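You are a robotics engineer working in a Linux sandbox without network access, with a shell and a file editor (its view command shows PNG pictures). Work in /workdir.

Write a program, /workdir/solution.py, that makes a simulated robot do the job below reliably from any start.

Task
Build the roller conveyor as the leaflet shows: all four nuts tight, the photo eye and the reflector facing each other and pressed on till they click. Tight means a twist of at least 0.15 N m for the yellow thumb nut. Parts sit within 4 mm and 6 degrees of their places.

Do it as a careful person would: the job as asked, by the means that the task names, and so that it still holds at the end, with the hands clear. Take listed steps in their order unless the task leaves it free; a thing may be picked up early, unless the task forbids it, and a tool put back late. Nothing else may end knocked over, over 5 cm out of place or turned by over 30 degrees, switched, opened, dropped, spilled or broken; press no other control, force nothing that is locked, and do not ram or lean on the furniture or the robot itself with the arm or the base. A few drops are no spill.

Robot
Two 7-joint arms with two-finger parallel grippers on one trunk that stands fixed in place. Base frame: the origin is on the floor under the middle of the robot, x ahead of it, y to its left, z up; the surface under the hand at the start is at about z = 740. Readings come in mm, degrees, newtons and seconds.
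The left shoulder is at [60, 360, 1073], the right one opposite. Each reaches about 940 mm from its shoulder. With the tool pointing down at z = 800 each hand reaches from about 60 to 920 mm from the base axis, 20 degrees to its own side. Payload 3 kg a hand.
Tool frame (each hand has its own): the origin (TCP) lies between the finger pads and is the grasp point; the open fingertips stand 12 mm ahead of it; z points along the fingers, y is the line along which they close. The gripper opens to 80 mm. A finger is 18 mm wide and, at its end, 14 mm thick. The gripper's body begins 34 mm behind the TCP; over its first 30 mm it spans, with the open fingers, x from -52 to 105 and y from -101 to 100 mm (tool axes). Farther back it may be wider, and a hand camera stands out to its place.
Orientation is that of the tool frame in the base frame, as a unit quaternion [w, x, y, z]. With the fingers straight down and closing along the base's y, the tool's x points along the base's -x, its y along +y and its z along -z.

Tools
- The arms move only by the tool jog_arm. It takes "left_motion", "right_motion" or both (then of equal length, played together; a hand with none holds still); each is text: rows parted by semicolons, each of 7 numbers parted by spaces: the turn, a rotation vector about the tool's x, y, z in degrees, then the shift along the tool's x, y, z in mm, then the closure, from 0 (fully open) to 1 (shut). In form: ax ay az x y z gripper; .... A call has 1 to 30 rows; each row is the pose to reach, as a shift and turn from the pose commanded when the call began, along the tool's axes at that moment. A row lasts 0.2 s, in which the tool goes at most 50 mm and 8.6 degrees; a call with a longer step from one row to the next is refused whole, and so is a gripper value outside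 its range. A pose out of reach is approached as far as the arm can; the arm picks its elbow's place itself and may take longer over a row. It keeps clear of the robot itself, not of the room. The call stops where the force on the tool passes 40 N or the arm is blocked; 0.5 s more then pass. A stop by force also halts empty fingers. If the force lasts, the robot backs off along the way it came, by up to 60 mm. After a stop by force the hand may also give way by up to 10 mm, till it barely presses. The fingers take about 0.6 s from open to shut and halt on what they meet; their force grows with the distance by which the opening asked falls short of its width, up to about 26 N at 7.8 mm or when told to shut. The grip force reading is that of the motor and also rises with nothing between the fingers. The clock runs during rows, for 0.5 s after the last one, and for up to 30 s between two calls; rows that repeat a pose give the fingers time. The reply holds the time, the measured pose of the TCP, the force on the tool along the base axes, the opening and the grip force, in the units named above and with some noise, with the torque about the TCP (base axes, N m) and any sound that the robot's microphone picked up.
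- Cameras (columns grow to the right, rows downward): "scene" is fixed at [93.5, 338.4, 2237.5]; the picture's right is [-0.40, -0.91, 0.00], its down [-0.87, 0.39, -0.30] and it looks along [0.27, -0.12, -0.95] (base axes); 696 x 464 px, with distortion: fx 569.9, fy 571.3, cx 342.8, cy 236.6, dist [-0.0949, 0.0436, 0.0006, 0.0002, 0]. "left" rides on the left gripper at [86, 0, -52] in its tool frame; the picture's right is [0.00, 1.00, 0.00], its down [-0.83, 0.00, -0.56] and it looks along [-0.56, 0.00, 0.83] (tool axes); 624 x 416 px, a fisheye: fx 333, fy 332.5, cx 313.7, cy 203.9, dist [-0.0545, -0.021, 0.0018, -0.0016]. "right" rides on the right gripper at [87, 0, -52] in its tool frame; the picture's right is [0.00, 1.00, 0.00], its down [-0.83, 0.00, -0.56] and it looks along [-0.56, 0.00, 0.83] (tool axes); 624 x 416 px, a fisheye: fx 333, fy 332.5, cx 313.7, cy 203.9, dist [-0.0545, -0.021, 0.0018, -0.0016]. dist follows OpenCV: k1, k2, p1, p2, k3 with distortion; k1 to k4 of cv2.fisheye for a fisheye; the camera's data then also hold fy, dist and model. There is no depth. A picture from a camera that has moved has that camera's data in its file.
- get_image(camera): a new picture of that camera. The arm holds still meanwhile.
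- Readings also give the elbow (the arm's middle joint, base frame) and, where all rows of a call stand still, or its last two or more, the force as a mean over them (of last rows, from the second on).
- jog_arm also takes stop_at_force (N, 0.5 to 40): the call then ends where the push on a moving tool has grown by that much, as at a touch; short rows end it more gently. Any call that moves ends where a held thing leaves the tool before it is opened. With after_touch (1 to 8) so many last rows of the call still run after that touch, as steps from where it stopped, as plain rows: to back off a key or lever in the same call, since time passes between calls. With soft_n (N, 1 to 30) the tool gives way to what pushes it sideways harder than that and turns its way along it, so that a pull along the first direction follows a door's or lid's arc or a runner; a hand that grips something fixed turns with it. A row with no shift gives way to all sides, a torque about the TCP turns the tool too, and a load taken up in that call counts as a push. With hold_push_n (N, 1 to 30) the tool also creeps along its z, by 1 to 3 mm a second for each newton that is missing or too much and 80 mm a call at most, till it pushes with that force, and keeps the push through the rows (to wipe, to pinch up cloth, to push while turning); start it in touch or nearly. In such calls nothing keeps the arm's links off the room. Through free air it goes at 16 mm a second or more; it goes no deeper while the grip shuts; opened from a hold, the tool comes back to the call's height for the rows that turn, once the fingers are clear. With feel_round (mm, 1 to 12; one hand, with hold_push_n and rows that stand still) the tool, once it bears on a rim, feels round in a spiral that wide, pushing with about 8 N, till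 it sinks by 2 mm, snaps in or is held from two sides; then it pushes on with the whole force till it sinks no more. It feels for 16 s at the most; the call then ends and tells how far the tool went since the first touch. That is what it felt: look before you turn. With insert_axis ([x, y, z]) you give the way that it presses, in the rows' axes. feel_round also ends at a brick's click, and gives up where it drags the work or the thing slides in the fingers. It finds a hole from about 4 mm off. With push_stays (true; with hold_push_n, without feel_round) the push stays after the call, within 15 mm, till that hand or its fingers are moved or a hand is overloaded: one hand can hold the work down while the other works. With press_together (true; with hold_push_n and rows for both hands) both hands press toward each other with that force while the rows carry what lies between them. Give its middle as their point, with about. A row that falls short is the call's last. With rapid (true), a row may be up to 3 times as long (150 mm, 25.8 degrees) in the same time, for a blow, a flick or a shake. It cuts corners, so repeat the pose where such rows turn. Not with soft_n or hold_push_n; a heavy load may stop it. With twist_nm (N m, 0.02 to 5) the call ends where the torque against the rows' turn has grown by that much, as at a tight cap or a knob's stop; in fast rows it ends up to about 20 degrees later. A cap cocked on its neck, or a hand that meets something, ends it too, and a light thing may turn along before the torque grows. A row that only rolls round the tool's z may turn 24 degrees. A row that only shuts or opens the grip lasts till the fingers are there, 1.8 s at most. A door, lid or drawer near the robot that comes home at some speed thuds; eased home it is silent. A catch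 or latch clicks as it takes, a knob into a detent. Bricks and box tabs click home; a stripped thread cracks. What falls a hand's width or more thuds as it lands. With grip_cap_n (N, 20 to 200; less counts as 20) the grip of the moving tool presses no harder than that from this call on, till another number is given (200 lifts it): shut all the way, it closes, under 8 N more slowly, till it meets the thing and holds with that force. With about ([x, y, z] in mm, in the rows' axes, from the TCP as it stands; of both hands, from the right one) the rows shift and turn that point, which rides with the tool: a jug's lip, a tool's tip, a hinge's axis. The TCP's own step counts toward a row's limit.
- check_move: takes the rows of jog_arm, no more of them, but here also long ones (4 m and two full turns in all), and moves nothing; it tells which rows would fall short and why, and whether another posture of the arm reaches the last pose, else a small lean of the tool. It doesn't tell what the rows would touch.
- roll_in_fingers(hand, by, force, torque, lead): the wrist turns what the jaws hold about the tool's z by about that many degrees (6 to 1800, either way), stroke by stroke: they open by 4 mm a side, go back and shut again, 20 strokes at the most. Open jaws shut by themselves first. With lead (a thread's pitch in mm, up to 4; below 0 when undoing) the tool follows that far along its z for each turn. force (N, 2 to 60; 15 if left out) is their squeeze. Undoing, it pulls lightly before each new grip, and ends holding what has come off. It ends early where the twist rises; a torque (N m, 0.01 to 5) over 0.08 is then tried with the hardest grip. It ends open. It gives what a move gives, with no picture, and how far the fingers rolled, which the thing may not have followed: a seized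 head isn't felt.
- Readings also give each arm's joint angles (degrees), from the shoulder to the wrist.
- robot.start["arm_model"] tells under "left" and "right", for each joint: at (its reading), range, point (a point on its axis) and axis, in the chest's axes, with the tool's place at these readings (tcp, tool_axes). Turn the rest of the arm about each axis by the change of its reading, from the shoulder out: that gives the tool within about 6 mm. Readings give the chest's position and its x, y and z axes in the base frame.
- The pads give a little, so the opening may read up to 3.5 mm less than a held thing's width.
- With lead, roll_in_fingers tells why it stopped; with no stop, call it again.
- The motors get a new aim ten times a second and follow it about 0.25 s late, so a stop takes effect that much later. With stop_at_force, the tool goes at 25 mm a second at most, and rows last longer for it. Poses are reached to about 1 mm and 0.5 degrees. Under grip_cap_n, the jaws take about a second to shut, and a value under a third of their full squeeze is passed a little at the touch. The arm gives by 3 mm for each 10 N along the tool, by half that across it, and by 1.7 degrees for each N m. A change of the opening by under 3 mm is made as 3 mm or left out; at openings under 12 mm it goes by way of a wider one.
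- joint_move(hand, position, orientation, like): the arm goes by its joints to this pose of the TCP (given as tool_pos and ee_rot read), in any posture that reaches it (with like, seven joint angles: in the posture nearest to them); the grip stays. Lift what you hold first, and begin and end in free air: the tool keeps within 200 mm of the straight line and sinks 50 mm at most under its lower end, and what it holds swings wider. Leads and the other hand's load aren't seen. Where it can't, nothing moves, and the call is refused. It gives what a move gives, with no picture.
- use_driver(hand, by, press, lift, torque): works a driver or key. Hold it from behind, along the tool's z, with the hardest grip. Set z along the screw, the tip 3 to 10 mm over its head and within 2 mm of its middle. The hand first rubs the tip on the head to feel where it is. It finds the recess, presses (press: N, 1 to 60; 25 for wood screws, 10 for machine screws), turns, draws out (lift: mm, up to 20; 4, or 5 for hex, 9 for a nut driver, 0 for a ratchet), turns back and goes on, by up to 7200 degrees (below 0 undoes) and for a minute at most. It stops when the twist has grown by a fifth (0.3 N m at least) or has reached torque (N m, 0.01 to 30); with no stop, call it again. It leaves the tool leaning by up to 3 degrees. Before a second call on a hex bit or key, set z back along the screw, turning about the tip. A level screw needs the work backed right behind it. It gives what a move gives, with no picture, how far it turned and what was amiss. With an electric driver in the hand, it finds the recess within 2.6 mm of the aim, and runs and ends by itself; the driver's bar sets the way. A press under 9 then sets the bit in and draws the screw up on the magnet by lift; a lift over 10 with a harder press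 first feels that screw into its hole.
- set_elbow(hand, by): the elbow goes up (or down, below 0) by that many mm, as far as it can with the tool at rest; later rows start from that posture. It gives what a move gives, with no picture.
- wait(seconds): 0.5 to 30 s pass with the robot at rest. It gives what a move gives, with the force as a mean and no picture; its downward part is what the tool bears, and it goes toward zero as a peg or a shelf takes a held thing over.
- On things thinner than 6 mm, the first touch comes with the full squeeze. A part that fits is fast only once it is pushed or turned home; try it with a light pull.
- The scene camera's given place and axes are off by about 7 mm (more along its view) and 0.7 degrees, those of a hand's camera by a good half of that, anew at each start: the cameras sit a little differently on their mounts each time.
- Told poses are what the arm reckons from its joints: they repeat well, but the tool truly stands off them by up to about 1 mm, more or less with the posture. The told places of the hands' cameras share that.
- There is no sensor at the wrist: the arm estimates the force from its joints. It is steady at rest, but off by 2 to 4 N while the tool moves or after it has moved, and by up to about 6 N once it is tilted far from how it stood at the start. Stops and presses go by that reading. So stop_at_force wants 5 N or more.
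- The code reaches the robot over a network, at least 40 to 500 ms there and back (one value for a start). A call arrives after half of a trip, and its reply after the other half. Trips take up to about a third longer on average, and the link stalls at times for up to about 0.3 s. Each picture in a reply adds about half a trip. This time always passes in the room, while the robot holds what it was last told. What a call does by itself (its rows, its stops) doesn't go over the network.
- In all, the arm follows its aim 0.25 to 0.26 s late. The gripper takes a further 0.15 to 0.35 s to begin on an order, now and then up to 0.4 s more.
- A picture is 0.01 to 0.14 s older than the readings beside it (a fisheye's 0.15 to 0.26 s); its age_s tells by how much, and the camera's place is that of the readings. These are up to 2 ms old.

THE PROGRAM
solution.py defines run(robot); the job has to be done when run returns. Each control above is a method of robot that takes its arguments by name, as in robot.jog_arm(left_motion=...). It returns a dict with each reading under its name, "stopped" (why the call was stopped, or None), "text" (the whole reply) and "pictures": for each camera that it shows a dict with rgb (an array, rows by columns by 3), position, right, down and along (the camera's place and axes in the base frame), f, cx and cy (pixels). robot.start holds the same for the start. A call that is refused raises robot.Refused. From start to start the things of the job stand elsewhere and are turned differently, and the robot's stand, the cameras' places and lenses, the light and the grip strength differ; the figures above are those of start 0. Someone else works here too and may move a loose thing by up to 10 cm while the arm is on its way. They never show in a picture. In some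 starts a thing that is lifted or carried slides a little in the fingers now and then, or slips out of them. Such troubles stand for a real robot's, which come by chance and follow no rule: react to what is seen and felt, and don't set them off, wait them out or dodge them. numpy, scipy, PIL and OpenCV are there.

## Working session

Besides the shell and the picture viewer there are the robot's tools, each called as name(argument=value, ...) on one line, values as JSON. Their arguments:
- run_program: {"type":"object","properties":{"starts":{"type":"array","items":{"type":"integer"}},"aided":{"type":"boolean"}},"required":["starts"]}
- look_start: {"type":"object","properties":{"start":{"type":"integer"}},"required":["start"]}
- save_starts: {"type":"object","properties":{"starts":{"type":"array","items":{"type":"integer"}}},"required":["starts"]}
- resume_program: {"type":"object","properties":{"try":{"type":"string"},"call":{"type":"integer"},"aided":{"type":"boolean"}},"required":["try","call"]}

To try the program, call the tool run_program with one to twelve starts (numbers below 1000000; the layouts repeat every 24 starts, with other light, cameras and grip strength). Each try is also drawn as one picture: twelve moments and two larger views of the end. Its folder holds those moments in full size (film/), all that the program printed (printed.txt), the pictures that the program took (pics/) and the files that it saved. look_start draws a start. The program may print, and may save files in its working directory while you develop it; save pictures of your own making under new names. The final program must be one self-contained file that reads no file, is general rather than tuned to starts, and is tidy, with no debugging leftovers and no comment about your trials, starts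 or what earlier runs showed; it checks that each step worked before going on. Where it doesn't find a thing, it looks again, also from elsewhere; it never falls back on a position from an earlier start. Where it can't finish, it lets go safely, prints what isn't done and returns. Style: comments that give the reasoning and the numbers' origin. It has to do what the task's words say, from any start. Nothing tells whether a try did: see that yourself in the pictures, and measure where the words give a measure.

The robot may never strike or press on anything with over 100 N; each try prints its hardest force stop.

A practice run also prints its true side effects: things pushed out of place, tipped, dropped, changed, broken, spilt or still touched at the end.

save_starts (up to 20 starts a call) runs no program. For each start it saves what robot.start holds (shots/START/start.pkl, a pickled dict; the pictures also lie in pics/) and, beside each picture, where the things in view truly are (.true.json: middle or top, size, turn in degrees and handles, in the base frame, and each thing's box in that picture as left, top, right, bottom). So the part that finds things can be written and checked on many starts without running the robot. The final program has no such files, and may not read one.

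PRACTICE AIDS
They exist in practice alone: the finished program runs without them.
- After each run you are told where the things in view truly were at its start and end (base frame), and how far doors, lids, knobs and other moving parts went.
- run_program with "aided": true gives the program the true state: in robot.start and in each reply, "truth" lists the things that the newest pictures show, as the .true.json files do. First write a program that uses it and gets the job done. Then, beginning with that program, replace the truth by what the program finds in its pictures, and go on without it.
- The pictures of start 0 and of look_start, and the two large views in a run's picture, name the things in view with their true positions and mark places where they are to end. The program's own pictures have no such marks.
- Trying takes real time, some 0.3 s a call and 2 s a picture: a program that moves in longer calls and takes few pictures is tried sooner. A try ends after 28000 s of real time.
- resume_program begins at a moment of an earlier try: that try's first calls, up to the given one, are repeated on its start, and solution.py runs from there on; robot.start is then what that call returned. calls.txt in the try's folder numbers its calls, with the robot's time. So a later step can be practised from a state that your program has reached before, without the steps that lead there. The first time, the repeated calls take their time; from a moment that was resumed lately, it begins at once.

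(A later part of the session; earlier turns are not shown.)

```bash
cd /workdir; cat src/55_search.py src/70_lookout.py
```

```text
class Chart:
    """The pictures laid over one another on a level, in the frame's axes, to search for outlines in."""
    STEP = 2.0

    def __init__(self, views, plate, level, xs, ys, screens):
        self.xs, self.ys = np.arange(*xs, self.STEP), np.arange(*ys, self.STEP)
        self.frame = pose((*plate[:2, 3], level), plate[:3, :3])
        points = sheet(self.frame, self.xs, self.ys)
        self.layers = []
        for view in views:
            toward = view.eye - points
            # A steep, near view shows a thing best and displaces its top least.
            weight = view.sees(points, screens) * (toward[..., 2] / norm(toward)) ** 6 * (400 / toward[..., 2]) ** 2
            layer = view.project(points), weight, *backdrop(view, plate, points, screens)
            self.layers.append((view, *(image.astype(np.float32) for image in layer)))
        self.weight = sum(layer[2] for layer in self.layers)

    def shows(self, *colours):
        """From 1 where one of the colours shows to -1 where none does; 0 where nothing was seen."""
        total = 0
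        for view, uv, weight, bench, hole in self.layers:
            # On the plate a thing lies in the frame's shade, so how light it looks tells nothing.
            tints = (view.shows(c, uv) * bench + view.shows(PLAIN, uv) * hole if c in COLOURLESS else view.shows(c, uv)
                     for c in colours)
            total += weight * np.minimum(sum(tints), 1)
        return (2 * total - self.weight) / (self.weight + 1e-3)

    def peaks(self, image, stencil, reach, yaws, least):
        """The poses at which stencil(x, y) fits the image, the best first."""
        grid = np.arange(-reach, reach + 1, self.STEP)
        best, turn = np.full(image.shape, -9, np.float32), np.zeros(image.shape)
        for yaw in yaws:
            kernel = stencil(*(sheet(np.eye(4), grid, grid) @ rot(Z, yaw)).transpose(2, 0, 1)[:2])
            score = cv2.filter2D(image, -1, kernel.astype(np.float32), borderType=cv2.BORDER_CONSTANT)
            turn[score > best] = yaw
            best = np.maximum(best, score)
        tops = np.argwhere((best == ndimage.maximum_filter(best, 9)) & (best > least))
        tops = sorted(map(tuple, tops), key=lambda k: -best[k])
        return [self.frame @ pose((self.xs[i], self.ys[j], 0), rot(Z, turn[i, j])) for i, j in tops]


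def patch(length, width):
    """A stencil for a patch of this size that stands apart; a perfect fit scores 1."""
    def stencil(x, y):
        out = np.maximum(np.abs(x) - length / 2, np.abs(y) - width / 2)
        inside, around = out < -1, (out > 3) & (out < 9)
        return 0.65 * inside / inside.sum() - 0.35 * around / around.sum()
    return stencil


def best_views(views, point, screens, count=3):
    def merit(view):
        toward = view.eye - point
        around = point + 14 * np.array([X, -X, Y, -Y, Z])
        return view.sees(around, screens).mean() ** 3 * (toward[2] / norm(toward)) ** 2 / norm(toward)
    ranked = sorted(((merit(view), i) for i, view in enumerate(views)), reverse=True)
    return [views[i] for m, i in ranked[:count] if m > 0.08 * ranked[0][0]]


def over_plate(T, frame):
    return frame.gap(np.r_[T[:2, 3], BENCH + 2]) < 0


def floors(T, screens):
    """What a thing may lie on at this place: the frame's plate, or else the bench or a tray."""
    return (BENCH + 13,) if over_plate(T, screens) else (BENCH, BENCH + 8)


def laid_flat(kind, T, screens, slope=0.045):
    """The pose T set squarely on its floor, or None if it leans or lies at another height."""
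    up = max((T[:3, :3] @ rest[2] for rest in kind.rests), key=lambda up: up[2])
    for level in floors(T, screens):
        flat = kind.lying(rot(np.cross(up, Z), np.degrees(1)) @ T[:3, :3], *T[:2, 3], level)
        if norm(up[:2]) < slope and abs(flat[2, 3] - T[2, 3]) < 3:
            return flat
    return None


def settled(kind, T):
    """How a thing comes to lie that is let go at the pose T."""
    flat = laid_flat(kind, unspun(kind, T), Boxes(), 0.3)
    return T if flat is None else flat


def unspun(kind, T):
    """A nut looks the same in any turn about its axis: this picks the one with its y level, as its grips assume."""
    return T @ pose(R=rot(Z, heading(-T[2, :3]))) if kind is NUT else T


def settle_on(kind, T, views, screens, doubt=4.0, trust=0.0):
    """Fits a loose thing near the pose T. Returns its pose and how well it shows there (0 to 1)."""
    axes = level_frame(T)[:3, :3]
    spin = 0 if kind is NUT and abs(T[2, 2]) > 0.9 else min(25 * doubt / np.abs(kind.corners).max(), 12)
    flat = laid_flat(kind, T, screens)
    # Height and tilt show only in two views or more. A roller often has an end on a tray.
    if flat is None or kind in ROLLERS and len(views) > 1:
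        free = 3 if len(views) > 1 else 0.5
        roll = 0 if kind in ROLLERS else free
        T, score = fit(kind.shape, T, views, [doubt, doubt, free, roll, free, spin], axes, screens, trust)
        flat = laid_flat(kind, T, screens)
        if flat is None:
            return T, score
    return fit(kind.shape, flat, views, [doubt, doubt, 0.3, 0, 0, spin], axes, screens, trust)


def recognise(kind, spot, views, screens):
    """The best pose of this kind of thing at a spot that the chart suggests, and its score."""
    views = best_views(views, spot[:3, 3], screens)
    if not views:
        return spot, 0.0
    yaws = range(0, 360, 20) if kind in SENSORS else (0, 180) if kind is STOP else (0,)
    levels = floors(spot, screens)[:2 if kind in ROLLERS else 1]
    guesses = [kind.lying(spot[:3, :3] @ rot(Z, yaw) @ rest, *spot[:2, 3], level)
               for rest in kind.rests for yaw in yaws for level in levels]
    if len(guesses) > 8:
        guesses = sorted(guesses, key=lambda T: -kind.shape.likeness(views[:2], T, screens, alone=True))[:8]
    trust = 0.3 * over_plate(spot, screens)         # in the frame's shade the colours tell less
    fits = [settle_on(kind, T, views, screens, trust=trust) for T in guesses]
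    return max(fits, key=lambda f: f[1] + 0.02 * (abs(f[0][2] @ np.r_[kind.rests[0][2], 0]) > 0.9))


def recognise_fallen(kind, spot, views, screens):
    """The same for a thing that may have fallen onto others, and so may lie at any height and slant."""
    views = best_views(views, spot[:3, 3], screens)
    if len(views) < 2:
        return spot, 0.0
    # Its middle is near that of the space in which all views show its colour.
    grid = np.stack(np.meshgrid(*[np.arange(-36, 37, 3.0)] * 3), -1)
    votes = np.prod([view.shows(kind.colour, view.project(spot[:3, 3] + grid)) for view in views], 0)
    middle = spot[:3, 3] + np.average(grid, (0, 1, 2), votes * np.exp(-(norm(grid) / 30) ** 2) + 1e-9)
    dice, length = np.random.default_rng(0), np.ptp(kind.corners[:, 0])
    if length < 80:
        turns = Rotation.random(400, dice).as_matrix()
    else:       # the chart has told which way a long thing points, and one end is at most 40 mm over the other
        turns = [spot[:3, :3] @ rot(Y, np.degrees(slope / length)) @ R @ rest
                 for slope in range(-40, 41, 10) for R in END_FOR_END for rest in kind.rests]
    guesses = sorted((pose(middle, R) for R in turns), key=lambda T: -kind.shape.likeness(views, T, screens, alone=True))
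    fits, turn = [], min(800 / length, 15)
    for T in guesses[:12]:
        for share in (1, 0.4):
            doubt = share * np.array([5, 5, 6, 0 if kind in ROLLERS else 15, turn, 0 if kind is NUT else turn])
            T, score = fit(kind.shape, T, views, doubt, T[:3, :3], screens)
        fits.append((unspun(kind, T), score))
    return max(fits, key=lambda f: f[1])


def likely_spots(chart, kind, taken):
    """Where the chart shows a patch of this kind's size and colour, apart from the boxes that are taken."""
    length, width = np.abs(kind.rests[0] @ np.ptp(kind.corners, axis=0))[:2]
    length = 88 if kind is STOP or kind in ROLLERS else length      # without pins and tabs
    yaws = (0,) if kind is NUT else np.arange(0, 180, min(500 / length, 15))
    image, points = chart.shows(kind.colour), sheet(chart.frame, chart.xs, chart.ys)
    if length < 80:     # a small part may show mostly its lens, its bare metal or the glare on it: these count half
        image = (image + chart.shows(PLAIN, *set(kind.shape.face_colour))) / 2
    for B, half in taken.items:
        covered = (np.abs((points - B[:3, 3]) @ B[:3, :3]) < half + 3 + 20 * np.abs(B[2, :3])).all(-1)
        image[covered] = 0 if kind is TRAY else -0.3                # a tray may go on under the things
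    return chart.peaks(image, patch(length, width), 2 * int(np.hypot(length, width) / 4) + 12, yaws, 0.3)


LEAFLET = Shape(block((0, 2), (-210.5, 210.5), (0, 297), WHITE))        # an A3 sheet, leaning back 28 degrees


def find_leaflet(chart, views, screens):
    """The leaflet's pose, by its lower edge: white behind it, and bench before it and beside it."""
    def stencil(x, y):
        inside = (np.abs(y) < 208) & (x > 1) & (x < 14)
        around = ((np.abs(y) < 208) & (x < -1) & (x > -9)) | ((np.abs(np.abs(y) - 228) < 14) & (np.abs(x) < 14))
        return 0.5 * inside / inside.sum() - 0.5 * around / around.sum()

    fits = [fit(LEAFLET, pose((*spot[:2, 3], BENCH), spot[:3, :3] @ rot(Y, LEAFLET_LEAN)), views,
                [3, 6, 0, 0, 0.3, 1.2], screens=screens, trust=1)
            for spot in chart.peaks(chart.shows(WHITE, GREY), stencil, 246, np.arange(-35, 36, 1.0), 0.4)[:2]]
    T, score = max(fits, key=lambda f: f[1], default=(None, 0))
    return T if score > 0.7 else None


def read_leaflet(view, leaflet):
    """From the panel FROM ABOVE: the slots of the blue rollers, and the side (x) of the reflector's post.

    The panel draws the frame at 0.345 of its size, and its four yellow nuts serve as marks."""
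    def on_panel(x, y, shift):
        drawn = np.stack(np.broadcast_arrays(0, 0.345 * y - 135.2, 0.345 * x + 46.7), -1)
        return apply(leaflet, drawn + shift)

    def colour_at(image, points):
        return view.sample(image, view.project(points)) * view.sees(points)

    shifts = np.array(list(product([0], np.arange(-12, 12.1, 0.5), np.arange(-8, 8.1, 0.5))))
    nuts = np.array([(x + a, y + b) for x in (-BAR_X, BAR_X) for y in STUD_Y for a, b in ((7, 0), (-7, 0), (0, 7), (0, -7))])
    shade = shades(view.rgb) - view.neutral
    blueness = shade[..., 1] - shade[..., 0]
    marks = -colour_at(blueness, on_panel(*nuts.T, shifts[:, None])).clip(-1, 0).reshape(-1, 4, 4).mean(2)
    k = marks.sum(1).argmax()
    slots = colour_at(blueness, on_panel(np.arange(-30, 31, 5.0), SLOT_Y[:, None], shifts[k])).mean(1)
    posts = colour_at(blueness, on_panel(np.array([[-POST_X], [POST_X]]), POST_Y + np.arange(-6, 7, 3.0), shifts[k])).mean(1)
    order = np.argsort(-slots)
    if marks[k].min() < 0.25 or slots[order[1]] - slots[order[2]] < 0.25 or abs(posts[0] - posts[1]) < 0.3:
        return None
    return sorted(order[:2]), 1 if posts[1] < posts[0] else -1
class Lookout:
    """Keeps the site up to date by the hand cameras."""

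    def __init__(self, site, arms, planner, pilot):
        self.site, self.arms, self.planner, self.pilot = site, arms, planner, pilot
        self.dice = np.random.default_rng(0)

    def look_from(self, arm, place, yaw, pitch):
        """A picture with the hand at this place, or as much nearer to its shoulder as its reach asks."""
        back = unit((arm.kin.shoulder - place) * (1, 1, 0))
        poses = np.array([pose(place + d * back, hand_down(yaw, pitch)) for d in range(0, 161, 20)])
        self.pilot.travel(arm, poses[np.argmax(self.planner.effort(arm, poses) < 4)])
        return arm.look()

    def look_at(self, point, earlier=(), distance=270.0, facing=Z):
        """A picture of a point from as near the direction `facing` as may be, and unlike the earlier ones."""
        site, choices = self.site, []
        turns = np.array([pose(R=hand_down(yaw, pitch) @ rot(X, side))
                          for yaw in range(-150, 181, 30) for pitch in (-27, -14, 0, 14) for side in (-16, 0, 16)])
        sight = rot(Y, -27) @ Z             # the clear middle of the picture, between its rim and the fingers
        toward = -turns[:, :3, :3] @ sight
        cost = (np.degrees(np.arccos(np.clip(toward @ facing, -1, 1))) / 20) ** 2
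        for view in earlier:
            cost += 12 * np.exp(-(norm(toward - unit(view.eye - point)) / 0.3) ** 2)
        around = point + 15 * np.array([X, -X, Y, -Y]) + 10 * Z
        screens = site.screens().near(point, distance)
        cost += [10 * screens.hide(point + distance * d, around).mean() for d in toward]
        for arm in self.arms:
            poses = pose(point) @ turns @ pose(-arm.mount[:3, 3] - distance * sight)
            free = np.flatnonzero(hand_boxes(80).clearance(poses, site.obstacles(), 30.0) > 25) if not arm.load else []
            # Turning the hand and calling on the other arm take time.
            way = norm(poses[free, :3, 0] - arm.T[:3, 0]) / 3 + (apart(arm.T, PARK[arm.side])[0] < 10)
            choices += zip(cost[free] + way + self.planner.effort(arm, poses[free]), poses[free], [arm] * len(free))
        cost, T, arm = min(choices, key=lambda choice: choice[0], default=(np.inf, None, None))
        if not np.isfinite(cost):
            return []
        self.pilot.travel(arm, T)
        if arm.width < 70:
            arm.fingers(80)
        return [arm.look()]

    def take_bearings(self):
        """Finds the frame, the bench and the leaflet, sets the cameras right, and reads the leaflet."""
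        site, views = self.site, []
        self.pilot.park(*self.arms)
        site.plate = self.find_frame()
        site.tall = Boxes([box((160, 500), (-500, 500), (-PLATE_LEVEL, 255))]).moved(site.plate)
        x, y, _ = site.plate[:3, 3]
        for arm, side in zip(self.arms, (1, -1)):
            self.calibrate(arm, side)
            views += [self.look_from(arm, place, 0, pitch) for place, pitch in (
                ((x - 70, y, 970), -3), ((x + 70, y + 300 * side, 1090), -8), ((390, y + 300 * side, 1080), -25))]
        site.frame = frame_boxes().moved(site.plate)
        self.measure_bench(views)
        for place in ((0, 0), (-60, 150), (-60, -150)):
            leaflet = find_leaflet(Chart(views, site.plate, BENCH, (60, 340), (-420, 420), site.frame), views, site.frame)
            if leaflet is not None:
                break
            views.append(self.look_from(self.arms[int(place[1] < 0)], (x + place[0], y + place[1], 1050), 0, 0))
        else:
            raise Setback("the leaflet was not found")
        site.tall = leaflet_boxes(leaflet)
        panel, tries = apply(leaflet, (-20, -135, 47)), []
        for _ in range(4):
            tries += self.look_at(panel, tries, 260, unit(Z - 0.7 * leaflet[:3, 0]))
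            reading = tries and read_leaflet(tries[-1], leaflet)
            if reading:
                site.steps = leaflet_steps(*reading)
                return
        raise Setback("the leaflet could not be read")

    def find_frame(self):
        for place in ((620, 0), (480, 0), (560, 250), (560, -250)):
            plate, score = find_plate(self.look_from(self.arms[int(place[1] < 0)], (*place, 1080), 0, -18))
            if score > 0.3:
                return pose(plate[:3, 3], rot(Z, heading(plate[:3, 0])))
        raise Setback("the frame was not found")

    def calibrate(self, arm, side):
        """Sights the plate from five turns of the hand: it seems to wander by the camera's error on its mount."""
        site, views, seen = self.site, [], []
        for ahead, yaw, pitch in ((20, 0, -22), (-40, -70, 0), (-40, 0, 0), (-40, 70, 0), (-112, 0, 18),
                                  (-20, -35, -12), (-20, 35, -12), (-70, 0, 8)):
            view = self.look_from(arm, (site.plate[0, 3] + ahead, site.plate[1, 3] + 20 * side, 945), yaw, pitch)
            plate, score = find_plate(view)
            views.append(view)
            if score > 0.3 and apart(plate, site.plate)[0] < 25:
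                seen.append((view.T, plate))
            if len(seen) >= 4 and len(views) >= 5:
                break
        else:
            raise Setback(f"the {arm.side} camera does not show the plate")
        for _ in range(2):
            plate, error = fit_mount(seen)
            arm.mount = arm.mount @ error
            for view in views:
                view.T = view.T @ error
            seen = [(view.T, T) for view in views for T in [register(view, plate)[0]] if T is not None] or seen
        arm.neutral = camera_shade(views, plate)
        if arm is self.arms[0]:
            site.plate = pose((*plate[:2, 3], BENCH + PLATE_LEVEL), plate[:3, :3])
        offset = site.plate[:3, 3] - plate[:3, 3]
        arm.bias, arm.T, arm.aim = arm.bias + offset, shifted(arm.T, offset), shifted(arm.aim, offset)

    def measure_bench(self, views):
        """The blue top's outline. Walls rise behind it and on its right; on its left stands another bench."""
        site = self.site
        chart = Chart(views, site.plate, BENCH, (-450, 560), (-760, 760), site.frame)
        blue = ndimage.binary_opening(chart.shows(BENCH_BLUE) > 0.2, iterations=3)
        (near, far), (right, left) = (axis[blue.sum(k) > 40][[0, -1]] for axis, k in ((chart.xs, 1), (chart.ys, 0)))
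        middle, half = box((near, far), (right, left), (0, 0))
        site.bench = chart.frame @ middle, half
        site.walls = Boxes([box((far - 12, far + 200), (right, left), (0, 1200)),
                            box((near - 600, far), (right - 200, right + 12), (0, 1200)),
                            box((near, far), (left + 70, left + 200), (0, 250))]).moved(chart.frame)

    def take_stock(self, scatter=0):
        """Goes over the whole bench in strips, and adds the things that are not yet known.

        With a scatter (mm) the strips lie elsewhere, so that glare and cover fall on other things."""
        site, views, shift = self.site, [], self.dice.uniform(-scatter, scatter, 2)
        T, half = site.bench
        for strip, y in enumerate(np.linspace(half[1] - 125, 125 - half[1], 5)):
            for x in np.arange(110 - half[0], half[0] - 100, 215)[::(-1) ** strip]:
                point = apply(T, (x + shift[0], y + shift[1], 10))
                while site.tall.gap(point) < 25:            # draw back into the lane before the leaflet
                    point = point - 15 * T[:3, 0]
                views += self.look_at(point)
        self.add_things(views, T[:3, 3], half)

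    def add_things(self, views, middle, half, level=13):
        """Searches the pictures for the missing things, at a level over the bench and within half sizes of a middle."""
        site = self.site
        x, y, _ = apply(inv(site.plate), middle)
        screens = site.screens()
        chart = Chart(views, site.plate, BENCH + level, (x - half[0], x + half[0]), (y - half[1], y + half[1]), screens)
        for kind in [kind for kind, count in site.missing().items() if count]:
            parts = all_boxes(t for t in site.loose if t.kind is not TRAY)
            spots = (spot for spot in likely_spots(chart, kind, parts) if site.has_room(kind, shifted(spot, -5 * Z)))
            for spot in islice(spots, 2 * site.missing()[kind] + 4):
                if site.missing()[kind]:
                    self.admit(kind, spot, views, screens + parts if kind is TRAY else screens)

    def admit(self, kind, spot, views, screens):
        """Notes the thing that shows at a spot. A faint or slanted find has to show well in closer pictures too."""
        T, score = self.identify(kind, spot, views, screens)
        if 0.55 < score < 0.72 or score > 0.55 and self.site.lost and laid_flat(kind, T, screens) is None:
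            closer = []
            for _ in range(3 if self.site.lost else 2):
                closer += self.look_at(T[:3, 3], best_views(views, T[:3, 3], screens, 1) + closer, 230)
            T, score = self.identify(kind, level_frame(T), closer, screens)
        if score > 0.7:
            self.site.note(Thing(kind, T))

    def identify(self, kind, spot, views, screens):
        """The pose that a thing of this kind has at a spot, among those in which it can lie, and its score."""
        site, boxes = self.site, kind.shape.boxes
        T, score = recognise(kind, spot, views, screens)
        if (not site.has_room(kind, T) or boxes.clearance(T[None], site.frame)[0] < -6
                or holes_through(boxes.moved(T), views, site.plate)):
            score = 0.0
        if score < 0.8 and any(thing.kind is kind for thing in site.lost):
            fallen, merit = recognise_fallen(kind, spot, views, screens)
            # It has to rest on something, or in a slot. With its freedom this fit also finds more where there is nothing.
            if (merit - 0.06 > score and abs(boxes.clearance(fallen[None], site.things() + GROUND)[0] + 2) < 12
                    and not holes_through(boxes.moved(fallen), views, site.plate)):
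                return fallen, merit - 0.06
        return T, score

    def search(self):
        """Looks for the things that have gone: from above their last places, from round about, and on the frame."""
        site = self.site
        for thing in [thing for thing in site.lost if not thing.sought]:
            thing.sought, views = True, []
            for reach, angle in ((0, 0), (0, 0), (130, 0), (130, 90), (130, 180), (130, 270)):
                point = np.r_[thing.T[:2, 3], BENCH + 10] + rot(Z, angle) @ X * reach
                if thing in site.lost and site.inset(point) > -40:
                    views += self.look_at(point, views if not reach else ())
                    if len(views) > 1:
                        self.add_things(views, thing.T[:3, 3], (300, 300))
            if thing in site.lost and site.frame.gap(thing.T[:3, 3]) < 250:
                self.search_frame()

    def search_frame(self):
        """Looks at the frame from above and then, if need be, from both sides under its bars."""
        site, views = self.site, []
        above = [((0, y, BAR_TOP), Z) for y in (120, 40, -40, -120)]
        aslant = [((40 * s, y * s, 12), unit(Z + 0.8 * s * X)) for s in (-1, 1) for y in (-110, 0, 110)]
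        for looks in (above, aslant):
            for point, facing in looks if site.lost else ():
                views += self.look_at(apply(site.plate, point), (), 260, facing)
            for level in (84, 66, 45, 24):      # on the rollers, on the bars, leaning on them, and on the plate
                if site.lost and views:
                    self.add_things(views, site.plate[:3, 3], (130, 210), level)

    def refresh(self, views, spot, reach, wanted=None):
        """Fits anew the loose things round a spot, and strikes off those that are gone or have plainly moved.

        The one that is wanted next has to fit; for the others it will do that their colours show."""
        site = self.site
        for thing in [t for t in site.loose if t.boxes().gap(spot) < reach and not any(t is arm.load for arm in self.arms)]:
            kind, screens = thing.kind, site.things(thing, *(t for t in site.loose if t.kind is TRAY))
            if kind.shape.exposure(views[-1], thing.T, screens) < 0.35:
                continue
            shows = kind.shape.likeness(views[-1:], thing.T, screens, shaded=True) > 0.5
            T, score = settle_on(kind, thing.T, views, screens, 2.0, 0.4)
            if score < 0.72 or len(views) > 1 and not shows:
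                T, score = settle_on(kind, thing.T, views[-1:], screens, 6.0, 0.4)
            if score > 0.62 and apart(T, thing.T)[0] < 8:
                thing.T = T
            elif kind is not TRAY and (score > 0.62 or not shows or thing is wanted):
                site.strike_off(thing)

    def review(self, spot):
        """Checks the things round a spot where something unforeseen has happened."""
        views = self.look_at(np.r_[spot[:2], BENCH + 10])
        if views:
            self.refresh(views, spot, 170)

    def sight_load(self, arm, view):
        """Fits the held thing, if it shows. The pads centre and square it, but between them it may slide or turn."""
        near, far = (fit(arm.load.kind.shape, view.tool @ arm.grip, [view], [slide, 0.4, slide, 0.2, turn, 0.3],
                         view.tool[:3, :3], trust=0.6) for slide, turn in ((0.8, 0.7), (4, 6)))
        T, score = far if far[1] > near[1] + 0.05 else near
        if score > 0.55:
            arm.grip = inv(view.tool) @ T
        return score > 0.55

    def sight_frame(self, view, otherwise):
        """The frame as it stands to the hand in this posture, with the arm's own error in it."""
        plate, _ = register(view, self.site.plate)
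        return plate if plate is not None and apart(plate, self.site.plate)[0] < 5 else otherwise

    def sight_seat(self, thing, views):
        """Where a part that should be in its seat truly lies, and how well it shows there."""
        kind, screens = thing.kind, self.site.things(thing)
        doubt = [2, 2, 2, 0 if kind in ROLLERS else 2, 3, 0 if kind is NUT else 3]
        return fit(kind.shape, thing.T, views, doubt, thing.T[:3, :3], screens, 0.3)

    def check_seat(self, thing, views):
        """Makes sure that a mounted part sits within the task's 4 mm and 6 degrees, less the doubt of a picture.

        If it doesn't seem so even from two more sides, it counts as loose again."""
        site = self.site
        for more in range(3):
            if more or not views:
                views = views + self.look_at(thing.T[:3, 3], views, 220)
            T, score = self.sight_seat(thing, views)
            shift, turn = apart(T, thing.T)
            if score > 0.6 and shift < 3 and turn < 4:
                return
        site.mounted.remove(thing)
        site.loose.append(thing)
        thing.T = T
        if score < 0.6:
            site.strike_off(thing)
        raise Setback(f"the {thing.kind.name} does not sit in its place")
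```

```bash
cd /workdir; cat src/60_planner.py
```

```text
PARK = {"left": pose((380, 420, 1100), hand_down(0, -10)), "right": pose((380, -370, 1100), hand_down(0, -10))}
GROUND = Boxes([box((-2000, 2000), (-2000, 2000), (BENCH - 200, BENCH))])
COLUMNS = Boxes(box((-100, 150), (y - 90, y + 90), (BENCH, 1160)) for y in (-360, 360))      # under the shoulders
FINGER_PLAY = 6.0       # the least by which the fingers open wider than a part that they come down on


class Site:
    """What is known of the bench and the things on it."""

    def __init__(self):
        self.plate = self.bench = self.steps = None
        self.loose, self.mounted = [], []
        # Until they are found, the frame counts as a layer all over the bench and the leaflet as its far part.
        self.frame = Boxes([box((0, 1200), (-900, 900), (BENCH, 860))])
        self.tall = Boxes([box((780, 1200), (-900, 900), (BENCH, 1005))])
        self.walls = Boxes()
        self.lost = []          # things that have gone from their places
        self.doubts = []        # spots round which things may not lie as they are noted

    def things(self, *but):
        return self.frame + self.tall + all_boxes(t for t in self.loose + self.mounted if t not in but)

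    def screens(self):
        """What stands high enough to hide other things."""
        return self.frame + self.tall + all_boxes(t for t in self.loose + self.mounted if t.T[2, 3] > BENCH + 40)

    def obstacles(self, *but):
        return self.things(*but) + self.walls + COLUMNS

    def around(self, arm, below=15):
        """What an arm's links may meet: the tall things, and the other arm where it waits, with some room below."""
        other = PARK["right" if arm.side == "left" else "left"]
        return self.tall + self.walls + Boxes([box((-330, 115), (-110, 110), (-below, 330))]).moved(pose(other[:3, 3]))

    def inset(self, points):
        """How far points lie within the bench's edges."""
        T, half = self.bench
        return (half - np.abs(apply(inv(T), points)))[..., :2].min(-1)

    def strike_off(self, thing):
        self.loose.remove(thing)
        self.lost.append(thing)
        thing.sought = False

    def note(self, thing):
        """Adds a find. If one of its kind has gone, this is taken to be that one, with its failures."""
        lost = [other for other in self.lost if other.kind is thing.kind]
        if lost:
            former = min(lost, key=lambda other: apart(other.T, thing.T)[0])
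            self.lost.remove(former)
            thing.misses = former.misses
        self.loose.append(thing)

    def has_room(self, kind, T):
        """Whether a thing can have its middle there: on the bench, and not within another thing."""
        others = all_boxes(t for t in self.loose + self.mounted if (t.kind is TRAY) == (kind is TRAY))
        return self.inset(T[:3, 3]) > 0 and (others + self.tall).gap(T[:3, 3]) > 4

    def empty_seats(self):
        """In working order: the sort of part, its seat, and all the seats of that step."""
        return [(kind, seat, seats) for kind, seats in self.steps for seat in seats if not self.occupant(seat)]

    def occupant(self, seat):
        return next((thing for thing in self.mounted if apart(thing.T, self.plate @ seat)[0] < 1), None)

    def missing(self):
        return {kind: kind.count - sum(t.kind is kind for t in self.loose + self.mounted) for kind in PARTS + (TRAY,)}


Carry = namedtuple("Carry", "cost thing arm width take target")     # take: the hand's pose; target: the part's
Handover = namedtuple("Handover", "cost thing arm width take hands")
Push = namedtuple("Push", "cost thing arm start stroke")


class Planner:
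    """Chooses grips and pushes. Everything stands on the bench, so a free pose is free from above too."""

    def __init__(self, site, arms):
        self.site, self.arms = site, arms
        self.dice = np.random.default_rng(0)

    def effort(self, arm, poses):
        """A cost for the arm's posture at each pose; infinite where it doesn't reach or has no room."""
        costs = np.full(len(poses), np.inf)
        wrist = poses[:, :3, 3] - 207 * poses[:, :3, 2] - arm.kin.shoulder
        # With the elbow folded the wrist stays 315 mm from the shoulder, and it has to pass there as it rises.
        near = np.flatnonzero((norm(wrist) < 830) & (norm(np.maximum(wrist, (-1e3, -1e3, 0))) > 315))
        if len(near):
            q, reached = arm.kin.solve(poses[near])
            # An arm that worked under the other one could not rise from there.
            costs[near] = np.where(reached & (arm.kin.gap(q, self.site.around(arm, 360)) > 10), arm.kin.strain(q), np.inf)
        return costs

    def holds(self, kind, T, obstacles, usable=True, least=1.5, seated=False):
        """For each arm and each of the kind's grips: the cost of holding a part at the pose T, and the hand's pose."""
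        H = T @ kind.twins[:, None] @ kind.grips
        cost = np.where((lean(H) < 62) & usable, kind.costs + (lean(H) / 45) ** 2, np.inf)
        own = kind.shape.boxes.moved(T) + GROUND
        for width in set(kind.widths):
            mine = np.isfinite(cost) & (kind.widths == width)
            # The seats leave little room by design, but there the hand's place is known best.
            hand = hand_boxes(width + (2 if seated else FINGER_PLAY))
            room = hand.clearance(H[mine], obstacles, 8.0)
            free = room > (0.5 if seated else least)
            free[free] = hand.clearance(H[mine][free], own, 2.0) > (0.5 if seated else 1.4)
            cost[mine] += np.where(free, (0.5 if seated else 3) * (1 - room / 8) ** 2, np.inf)
        some, grips, result = np.isfinite(cost), np.arange(len(kind.grips)), {}
        for arm in self.arms:
            total = cost.copy()
            total[some] += self.effort(arm, H[some])
            result[arm] = total.min(0), H[total.argmin(0), grips]
        return result

    def seat_holds(self, kind, seat):
        return self.holds(kind, self.site.plate @ seat, self.site.obstacles(), kind.mounts, seated=True)

    def bench_holds(self, kind, R, usable=True):
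        """Like seat_holds, for setting a part down in the turn R somewhere on the open bench."""
        H = kind.lying(R) @ kind.twins[:, None] @ kind.grips
        clear = np.any([hand_boxes(30).clearance(poses, GROUND, 2.0) > 1.4 for poses in H], 0) & usable
        return {arm: (np.where(clear, kind.costs + 5, np.inf), H[0]) for arm in self.arms}

    def takes(self, thing, T, obstacles):
        draw = way_out(thing.kind, T, obstacles)
        if draw is not None and draw.any():         # the hand needs room all along that way
            obstacles = sum((obstacles.near(T[:3, 3], 250).moved(pose(-s * draw)) for s in (0.3, 0.6, 1)), obstacles)
        return self.holds(thing.kind, T, obstacles, draw is not None, 1.5 + min(thing.misses, 4))

    def link(self, thing, takes, puts):
        """The cheapest way to take a thing and put it down with one arm in one grip, or None."""
        costs = np.array([takes[arm][0] + puts[arm][0] - thing.kind.costs for arm in self.arms])
        a, k = self.choose(costs, thing)
        if not np.isfinite(costs[a, k]):
            return None
        take, put = takes[self.arms[a]][1][k], puts[self.arms[a]][1][k]
        return Carry(costs[a, k] + thing.misses, thing, self.arms[a], thing.kind.widths[k], take, put @ inv(take) @ thing.T)

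    def choose(self, costs, thing):
        """The cheapest arm and way; after failures partly by chance, so that the same is not tried for ever."""
        luck = self.dice.random(costs.shape) + self.dice.random((len(costs), 1))
        return np.unravel_index((costs + max(thing.misses - 1, 0) * luck).argmin(), costs.shape)

    def worth(self, thing, T, obstacles, seat=None):
        """The cost of taking a thing at the pose T, and of mounting it: 5 more if that needs a change of grip."""
        takes = self.takes(thing, T, obstacles)
        taking = min(costs.min() for costs, _ in takes.values())
        direct = self.link(thing, takes, seat) if seat else None
        return min(direct.cost if direct else np.inf, taking + (5 if seat else 0))

    def free_places(self, kind, obstacles, away_from=None, rests=None):
        """Spot by spot, the best first: the poses in which a part could lie there on the open bench."""
        site = self.site
        spots = sheet(pose((*site.plate[:2, 3], BENCH + 5), site.plate[:3, :3]),
                      np.arange(-300, 301, 15.0), np.arange(-510, 511, 15.0)).reshape(-1, 3)
        spots = spots[(site.inset(spots) > 45) & (away_from.boxes().gap(spots) > 150 if away_from else True)]
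        room = np.minimum(obstacles.gap(spots), site.inset(spots) - 10)
        # Open ground is best, and near the frame both arms reach.
        merit = np.where(room > 32, np.minimum(room, 75) / 25 - norm(spots - site.plate[:3, 3]) / 200, -np.inf)
        yaws = range(0, 360 if kind in SENSORS or rests else 30 if kind is NUT else 180, 30)
        rests = rests or (kind.rests[:2] + [UPRIGHT] if kind in SENSORS else kind.rests[:1])
        turns = [site.plate[:3, :3] @ rot(Z, yaw) @ rest for rest, yaw in product(rests, yaws)]
        while np.isfinite(merit).any():
            spot = spots[merit.argmax()]
            merit[norm(spots - spot) < 60] = -np.inf
            poses = np.array([kind.lying(R, *spot[:2]) for R in turns])
            free = kind.shape.boxes.clearance(poses, obstacles) > 15
            if away_from:
                free &= kind.shape.boxes.clearance(poses, away_from.boxes(), 141.0) > 140
            yield [T for T in poses[free] if site.inset(apply(T, kind.corners)).min() > 25]

    def set_aside(self, thing, seat=None, away_from=None, rests=None):
        """Carries a thing to a free spot: one from which it can be mounted, or one out of another's way."""
        kind, obstacles = thing.kind, self.site.obstacles(thing)
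        takes = self.takes(thing, thing.T, obstacles)
        usable = np.isfinite(np.minimum(*(costs for costs, _ in takes.values())))
        best = None
        for tried, poses in zip(range(14 * usable.any()), self.free_places(kind, obstacles, away_from, rests)):
            if best and best.cost < 4 + tried:
                break
            for T in poses:
                carry = self.link(thing, takes, self.holds(kind, T, obstacles, usable, 4.0))
                if not carry or (best and carry.cost > best.cost):
                    continue
                onward = self.link(thing, self.holds(kind, settled(kind, T), obstacles, least=5.0), seat) if seat else None
                if onward or not seat:
                    best = cheapest([best, carry._replace(cost=carry.cost + (onward.cost if onward else 0))])
        return best

    def turn_over(self, thing, seat):
        """A move for a thing that lies so that no single change of grip would do."""
        kind, up = thing.kind, thing.T[2, 2]
        if kind in SENSORS:     # once it stands, any post is in reach
            return self.set_aside(thing, self.bench_holds(kind, UPRIGHT, kind.mounts))
        # Low over the bench the hand can turn through 75 degrees; a nut drops through the last 15 by itself.
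        if kind is NUT and up < 0.9:
            return (self.set_aside(thing, seat, rests=[rot(Y, 15)])
                    or self.set_aside(thing, self.bench_holds(kind, rot(Y, 15)), rests=[rot(Y, 105)]))
        if kind in (RAIL, STOP) and abs(up) < 0.5:
            # No grip allows a quarter turn about its length, so it goes from hand to hand.
            return cheapest(Handover(costs[k] + cost, thing, arm, kind.widths[k], H[k], hands)
                            for arm, (costs, H) in self.takes(thing, thing.T, self.site.obstacles(thing)).items()
                            for k in np.flatnonzero(np.isfinite(costs)) for cost, hands in self.meetings(arm, kind, k))
        return None

    def meetings(self, giver, kind, k):
        """Ways to pass on a part held in its grip k: a cost, and the poses of both hands, each leaning to its side."""
        arms = sorted(self.arms, key=lambda arm: arm is not giver)
        seconds = inv(kind.grips[k]) @ (kind.twins[:, None] @ kind.grips[lean(kind.grips) < 1]).reshape(-1, 4, 4)
        seconds = seconds[hand_boxes(kind.widths[0] + 14).clearance(seconds, hand_boxes(kind.widths[k] + 12)) > 1]
        for yaw, roll, second in product((0, -20, 20), (-45, 45), seconds):
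            first = pose((self.site.plate[0, 3] - 130, 0, 960), hand_down(yaw) @ rot(X, roll))
            hands = first, first @ second
            if all(lean(T) < 50 and T[1, 2] * arm.kin.shoulder[1] < 0 for arm, T in zip(arms, hands)):
                yield sum(self.effort(arm, T[None])[0] for arm, T in zip(arms, hands)) + norm(second[:3, 3]) / 50, hands

    def resting_place(self, arm):
        """A pose on the open bench into which the arm can bring its load as it holds it now."""
        thing, obstacles = arm.load, self.site.obstacles(arm.load)
        hand = hand_boxes(arm.width + FINGER_PLAY)
        for poses in self.free_places(thing.kind, obstacles):
            targets = (np.reshape(poses, (-1, 1, 4, 4)) @ thing.kind.twins).reshape(-1, 4, 4)
            hands = targets @ inv(arm.grip)
            costs = self.effort(arm, hands) + (lean(hands) / 30) ** 2
            costs[(hand.clearance(hands, obstacles, 6.0) < 5) | (hand.clearance(hands, GROUND, 1.0) < 0.5)] = np.inf
            # After a failure some spots are passed over, as an unseen thing may lie in the best one.
            if costs.min(initial=np.inf) < 6 and self.dice.random() * (1 + thing.misses) < 1.5:
                return targets[costs.argmin()]
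        return thing.T

    def pushes(self, thing, T, obstacles):
        """For each side of a part at the pose T, the pushes that are free, from the shortest to the longest."""
        kind, hand, least = thing.kind, hand_boxes(0), 1.0 + 0.5 * min(thing.misses, 3)
        lengths = np.array([12, 24, 36, 50, 65, 80, 100, 120, 145, 170, 200.0])
        own = kind.shape.boxes.moved(T) + GROUND
        for yaw in range(0, 360, 45 if kind is NUT else 90):
            D = level_frame(T) @ pose(R=rot(Z, yaw))
            way = D[:3, 0]
            # The part may graze things on its way. A roller also slides along a tray; the others would drag that along.
            places = np.array([shifted(T, length * way) for length in np.r_[0, lengths]])
            room = kind.shape.boxes.clearance(places, obstacles, 1.0)
            free = room[1:] > min(room[0], 0) * (kind in ROLLERS) - 2.5
            free &= [self.site.inset(apply(P, kind.corners)).min() > 20 for P in places[1:]]
            if not free[0]:
                continue
            bulk = kind.bulk if kind is NUT else np.abs(D[:3, :3].T @ T[:3, :3]) @ kind.bulk
            starts, costs = pushing_poses(*bulk.round(1))
            starts = D @ starts
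            good = hand.clearance(starts, obstacles, 2.6) > least
            good[good] = hand.clearance(starts[good], own, 1.1) > 1
            good[good] = hand.clearance(shifted_all(starts[good], 3 * way), own, 0.0) > -0.5
            starts, costs = starts[good], costs[good]
            if kind in ROLLERS and yaw % 180 == 0:
                drags = self.dragging_poses(T)
                starts, costs = np.vstack([starts, drags]), np.r_[costs, np.full(len(drags), 2.0)]
                good = hand.clearance(starts, obstacles, 2.6) > least
                starts, costs = starts[good], costs[good]
            efforts = np.array([self.effort(arm, starts) for arm in self.arms])
            best = np.argsort(costs + efforts.min(0))[:40]
            starts, costs, efforts = starts[best], costs[best], efforts[:, best]
            room, side = hand.clearance(starts, obstacles, 6.0), []
            for length in lengths[:np.cumprod(free).sum()]:
                ends = shifted_all(starts, (length + 3) * way)
                room = np.minimum(room, hand.clearance(ends, obstacles, 6.0))
                efforts = np.maximum(efforts, [self.effort(arm, ends) for arm in self.arms])
                total = np.where(room > least, costs + efforts + 2 * (1 - room / 6) ** 2 + length / 80, np.inf)
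                if not np.isfinite(total).any():
                    break
                a, k = self.choose(total, thing)
                side.append(Push(total[a, k] + thing.misses, thing, self.arms[a], starts[k], (length + 3) * way))
            yield side

    def dragging_poses(self, T):
        """Between the bars there is seldom room behind a roller, but shut fingertips on its top drag it along."""
        tops = (shifted(T @ pose((x, 0, 0)), (11 + 12) * Z) for x in range(-40, 41, 8) if abs(T[2, 0]) < 0.05)
        return np.array([pose(top[:3, 3], self.site.plate[:3, :3] @ hand_down(yaw)) for top in tops
                         for yaw in range(0, 360, 90) if over_plate(top, self.site.frame)]).reshape(-1, 4, 4)

    def free_by_pushing(self, thing, obstacles, seat=None, stages=1):
        """The first of the pushes after which the thing can be gripped, or None. It pushes on from so many stages."""
        options, reached = [], [(thing.T, None)]
        for T, first in islice(reached, stages):
            for side in self.pushes(thing, T, obstacles):
                plans = [(shifted(T, push.stroke - 3 * unit(push.stroke)),
                          first._replace(cost=first.cost + push.cost) if first else push) for push in side]
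                reached += [plan for plan in plans[::-3] if all(apart(plan[0], P)[0] > 11 for P, _ in reached)]
                for there, push in plans:
                    rest = self.worth(thing, there, obstacles, seat)
                    options.append(push._replace(cost=push.cost + rest))
                    if rest < 2:
                        break
            if cheapest(options):
                break
        return cheapest(options)

    def next_move(self, things, seat_pose):
        """What to do next to get one of the things into the seat, and whether that move mounts it."""
        site, kind = self.site, things[0].kind
        seat = self.seat_holds(kind, seat_pose)
        direct = cheapest(self.link(t, self.takes(t, t.T, site.obstacles(t)), seat) for t in things)
        if direct and direct.cost < 7:
            return direct, True
        move = cheapest(self.set_aside(t, seat) for t in things)
        turn = not move and not direct and cheapest(self.turn_over(t, seat) for t in things)
        if turn:
            return turn, False
        if not move or move.cost > 9:
            for thing in things:
                obstacles = site.obstacles(thing)
                push = self.free_by_pushing(thing, obstacles, seat)
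                if push and push.cost < self.worth(thing, thing.T, obstacles, seat):    # or it might go to and fro
                    move = cheapest([move, push])
        if direct and (not move or direct.cost < move.cost + 3):
            return direct, True
        return move, False

    def precaution(self, kind, seats):
        """A move that frees a thing which would be much harder to get once the parts of this step are in their seats."""
        site = self.site
        parts = [t for t in site.loose if t.kind is not TRAY]
        now = site.obstacles(*parts)
        later = now + all_boxes(Thing(kind, site.plate @ S) for S in seats)
        for thing in parts:
            trouble = self.trouble(thing, later)
            if trouble > 7 and trouble > self.trouble(thing, now) + 4:
                move = self.set_aside(thing) or self.free_by_pushing(thing, site.obstacles(thing)) or self.make_room([thing])
                if move:
                    return move
        return None

    def trouble(self, thing, obstacles):
        """The cost of getting hold of a thing, after a push if need be."""
        cost = self.worth(thing, thing.T, obstacles)
        return cost if np.isfinite(cost) else (self.free_by_pushing(thing, obstacles) or [np.inf])[0]

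    def make_room(self, things):
        """A move for things that can be neither gripped as they should be nor pushed free as they lie."""
        site = self.site
        move = cheapest(self.set_aside(thing, rests=thing.kind.rests) for thing in things)
        if move:        # any grip will do to get one into the open
            return move
        pairs = [(thing.boxes().clearance(np.eye(4)[None], other.boxes(), 200.0)[0], thing, other)
                 for thing in things for other in site.loose if other is not thing and other.kind is not TRAY]
        pairs = [pair[1:] for pair in sorted(pairs, key=lambda pair: pair[0]) if pair[0] < 130]
        for thing, other in pairs:
            move = np.isfinite(self.trouble(thing, site.obstacles(thing, other))) and self.set_aside(other, away_from=thing)
            if move:
                return move
        for thing in things:
            move = move or self.free_by_pushing(thing, site.obstacles(thing), stages=30)
        for thing, other in pairs:
            move = move or self.set_aside(other, away_from=thing)
        for _, other in pairs:
            if not np.isfinite(self.worth(other, other.T, site.obstacles(other))):
                move = move or self.free_by_pushing(other, site.obstacles(other))
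        return move


def way_out(kind, T, obstacles):
    """The shortest draw along its length after which a part is free to be lifted; None if it stays under something."""
    way = level_frame(T)[:3, 0]
    grazing = min(kind.shape.boxes.clearance(T[None], obstacles, 1.0)[0], 0) - 2.5
    for length in sorted(range(-90, 91, 15), key=abs):
        path = [shifted(T, share * length * way) for share in (0.3, 0.6, 1)]
        path += [shifted(path[-1], height * Z) for height in range(10, 80, 10)]
        if kind.shape.boxes.clearance(np.array(path), obstacles, 1.0).min() > grazing:
            return (length + 6 * np.sign(length)) * way
    return None


@cache
def pushing_poses(length, width, height):
    """Poses of the shut hand 3 mm behind a box of these half sizes, to push it along x, with their costs."""
    pads = np.array(list(product(np.linspace(-9, 9, 13), np.linspace(-14, 14, 15), np.linspace(-7, 12, 20))))
    slants = (0, -10, 10, -20, 20, -30, 30, -40, 40)
    poses, costs = [], []
    for yaw, sideways, forward in product(range(0, 360, 90), slants[:7], slants):
        R = rot(X, sideways) @ rot(Y, forward) @ hand_down(yaw)
        points = pads @ R.T
        # The least depth still clears the plate behind a rail; pushed higher up than it is long, a part tips.
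        for depth in (d for d in (3.3, 6.5, 9.2, 17, 32) if 2 < 2 * height - d < 2 * length):
            up = height - depth - points[:, 2].min()
            low = points[points[:, 2] + up < height]
            front = low[low[:, 0] > low[:, 0].max() - 1, 1]
            if np.ptp(front) > min(10, width):          # pushed at one point, it would turn
                poses.append(pose((-length - 3 - low[:, 0].max(), -(front.min() + front.max()) / 2, up), R))
                costs.append((sideways / 25) ** 2 + (forward / 40) ** 2 + 4 / depth)
    return np.array(poses).reshape(-1, 4, 4), np.array(costs)


def cheapest(moves):
    return min((move for move in moves if move and np.isfinite(move.cost)), key=lambda move: move.cost, default=None)


def shifted_all(poses, d):
    return pose(d) @ poses
```

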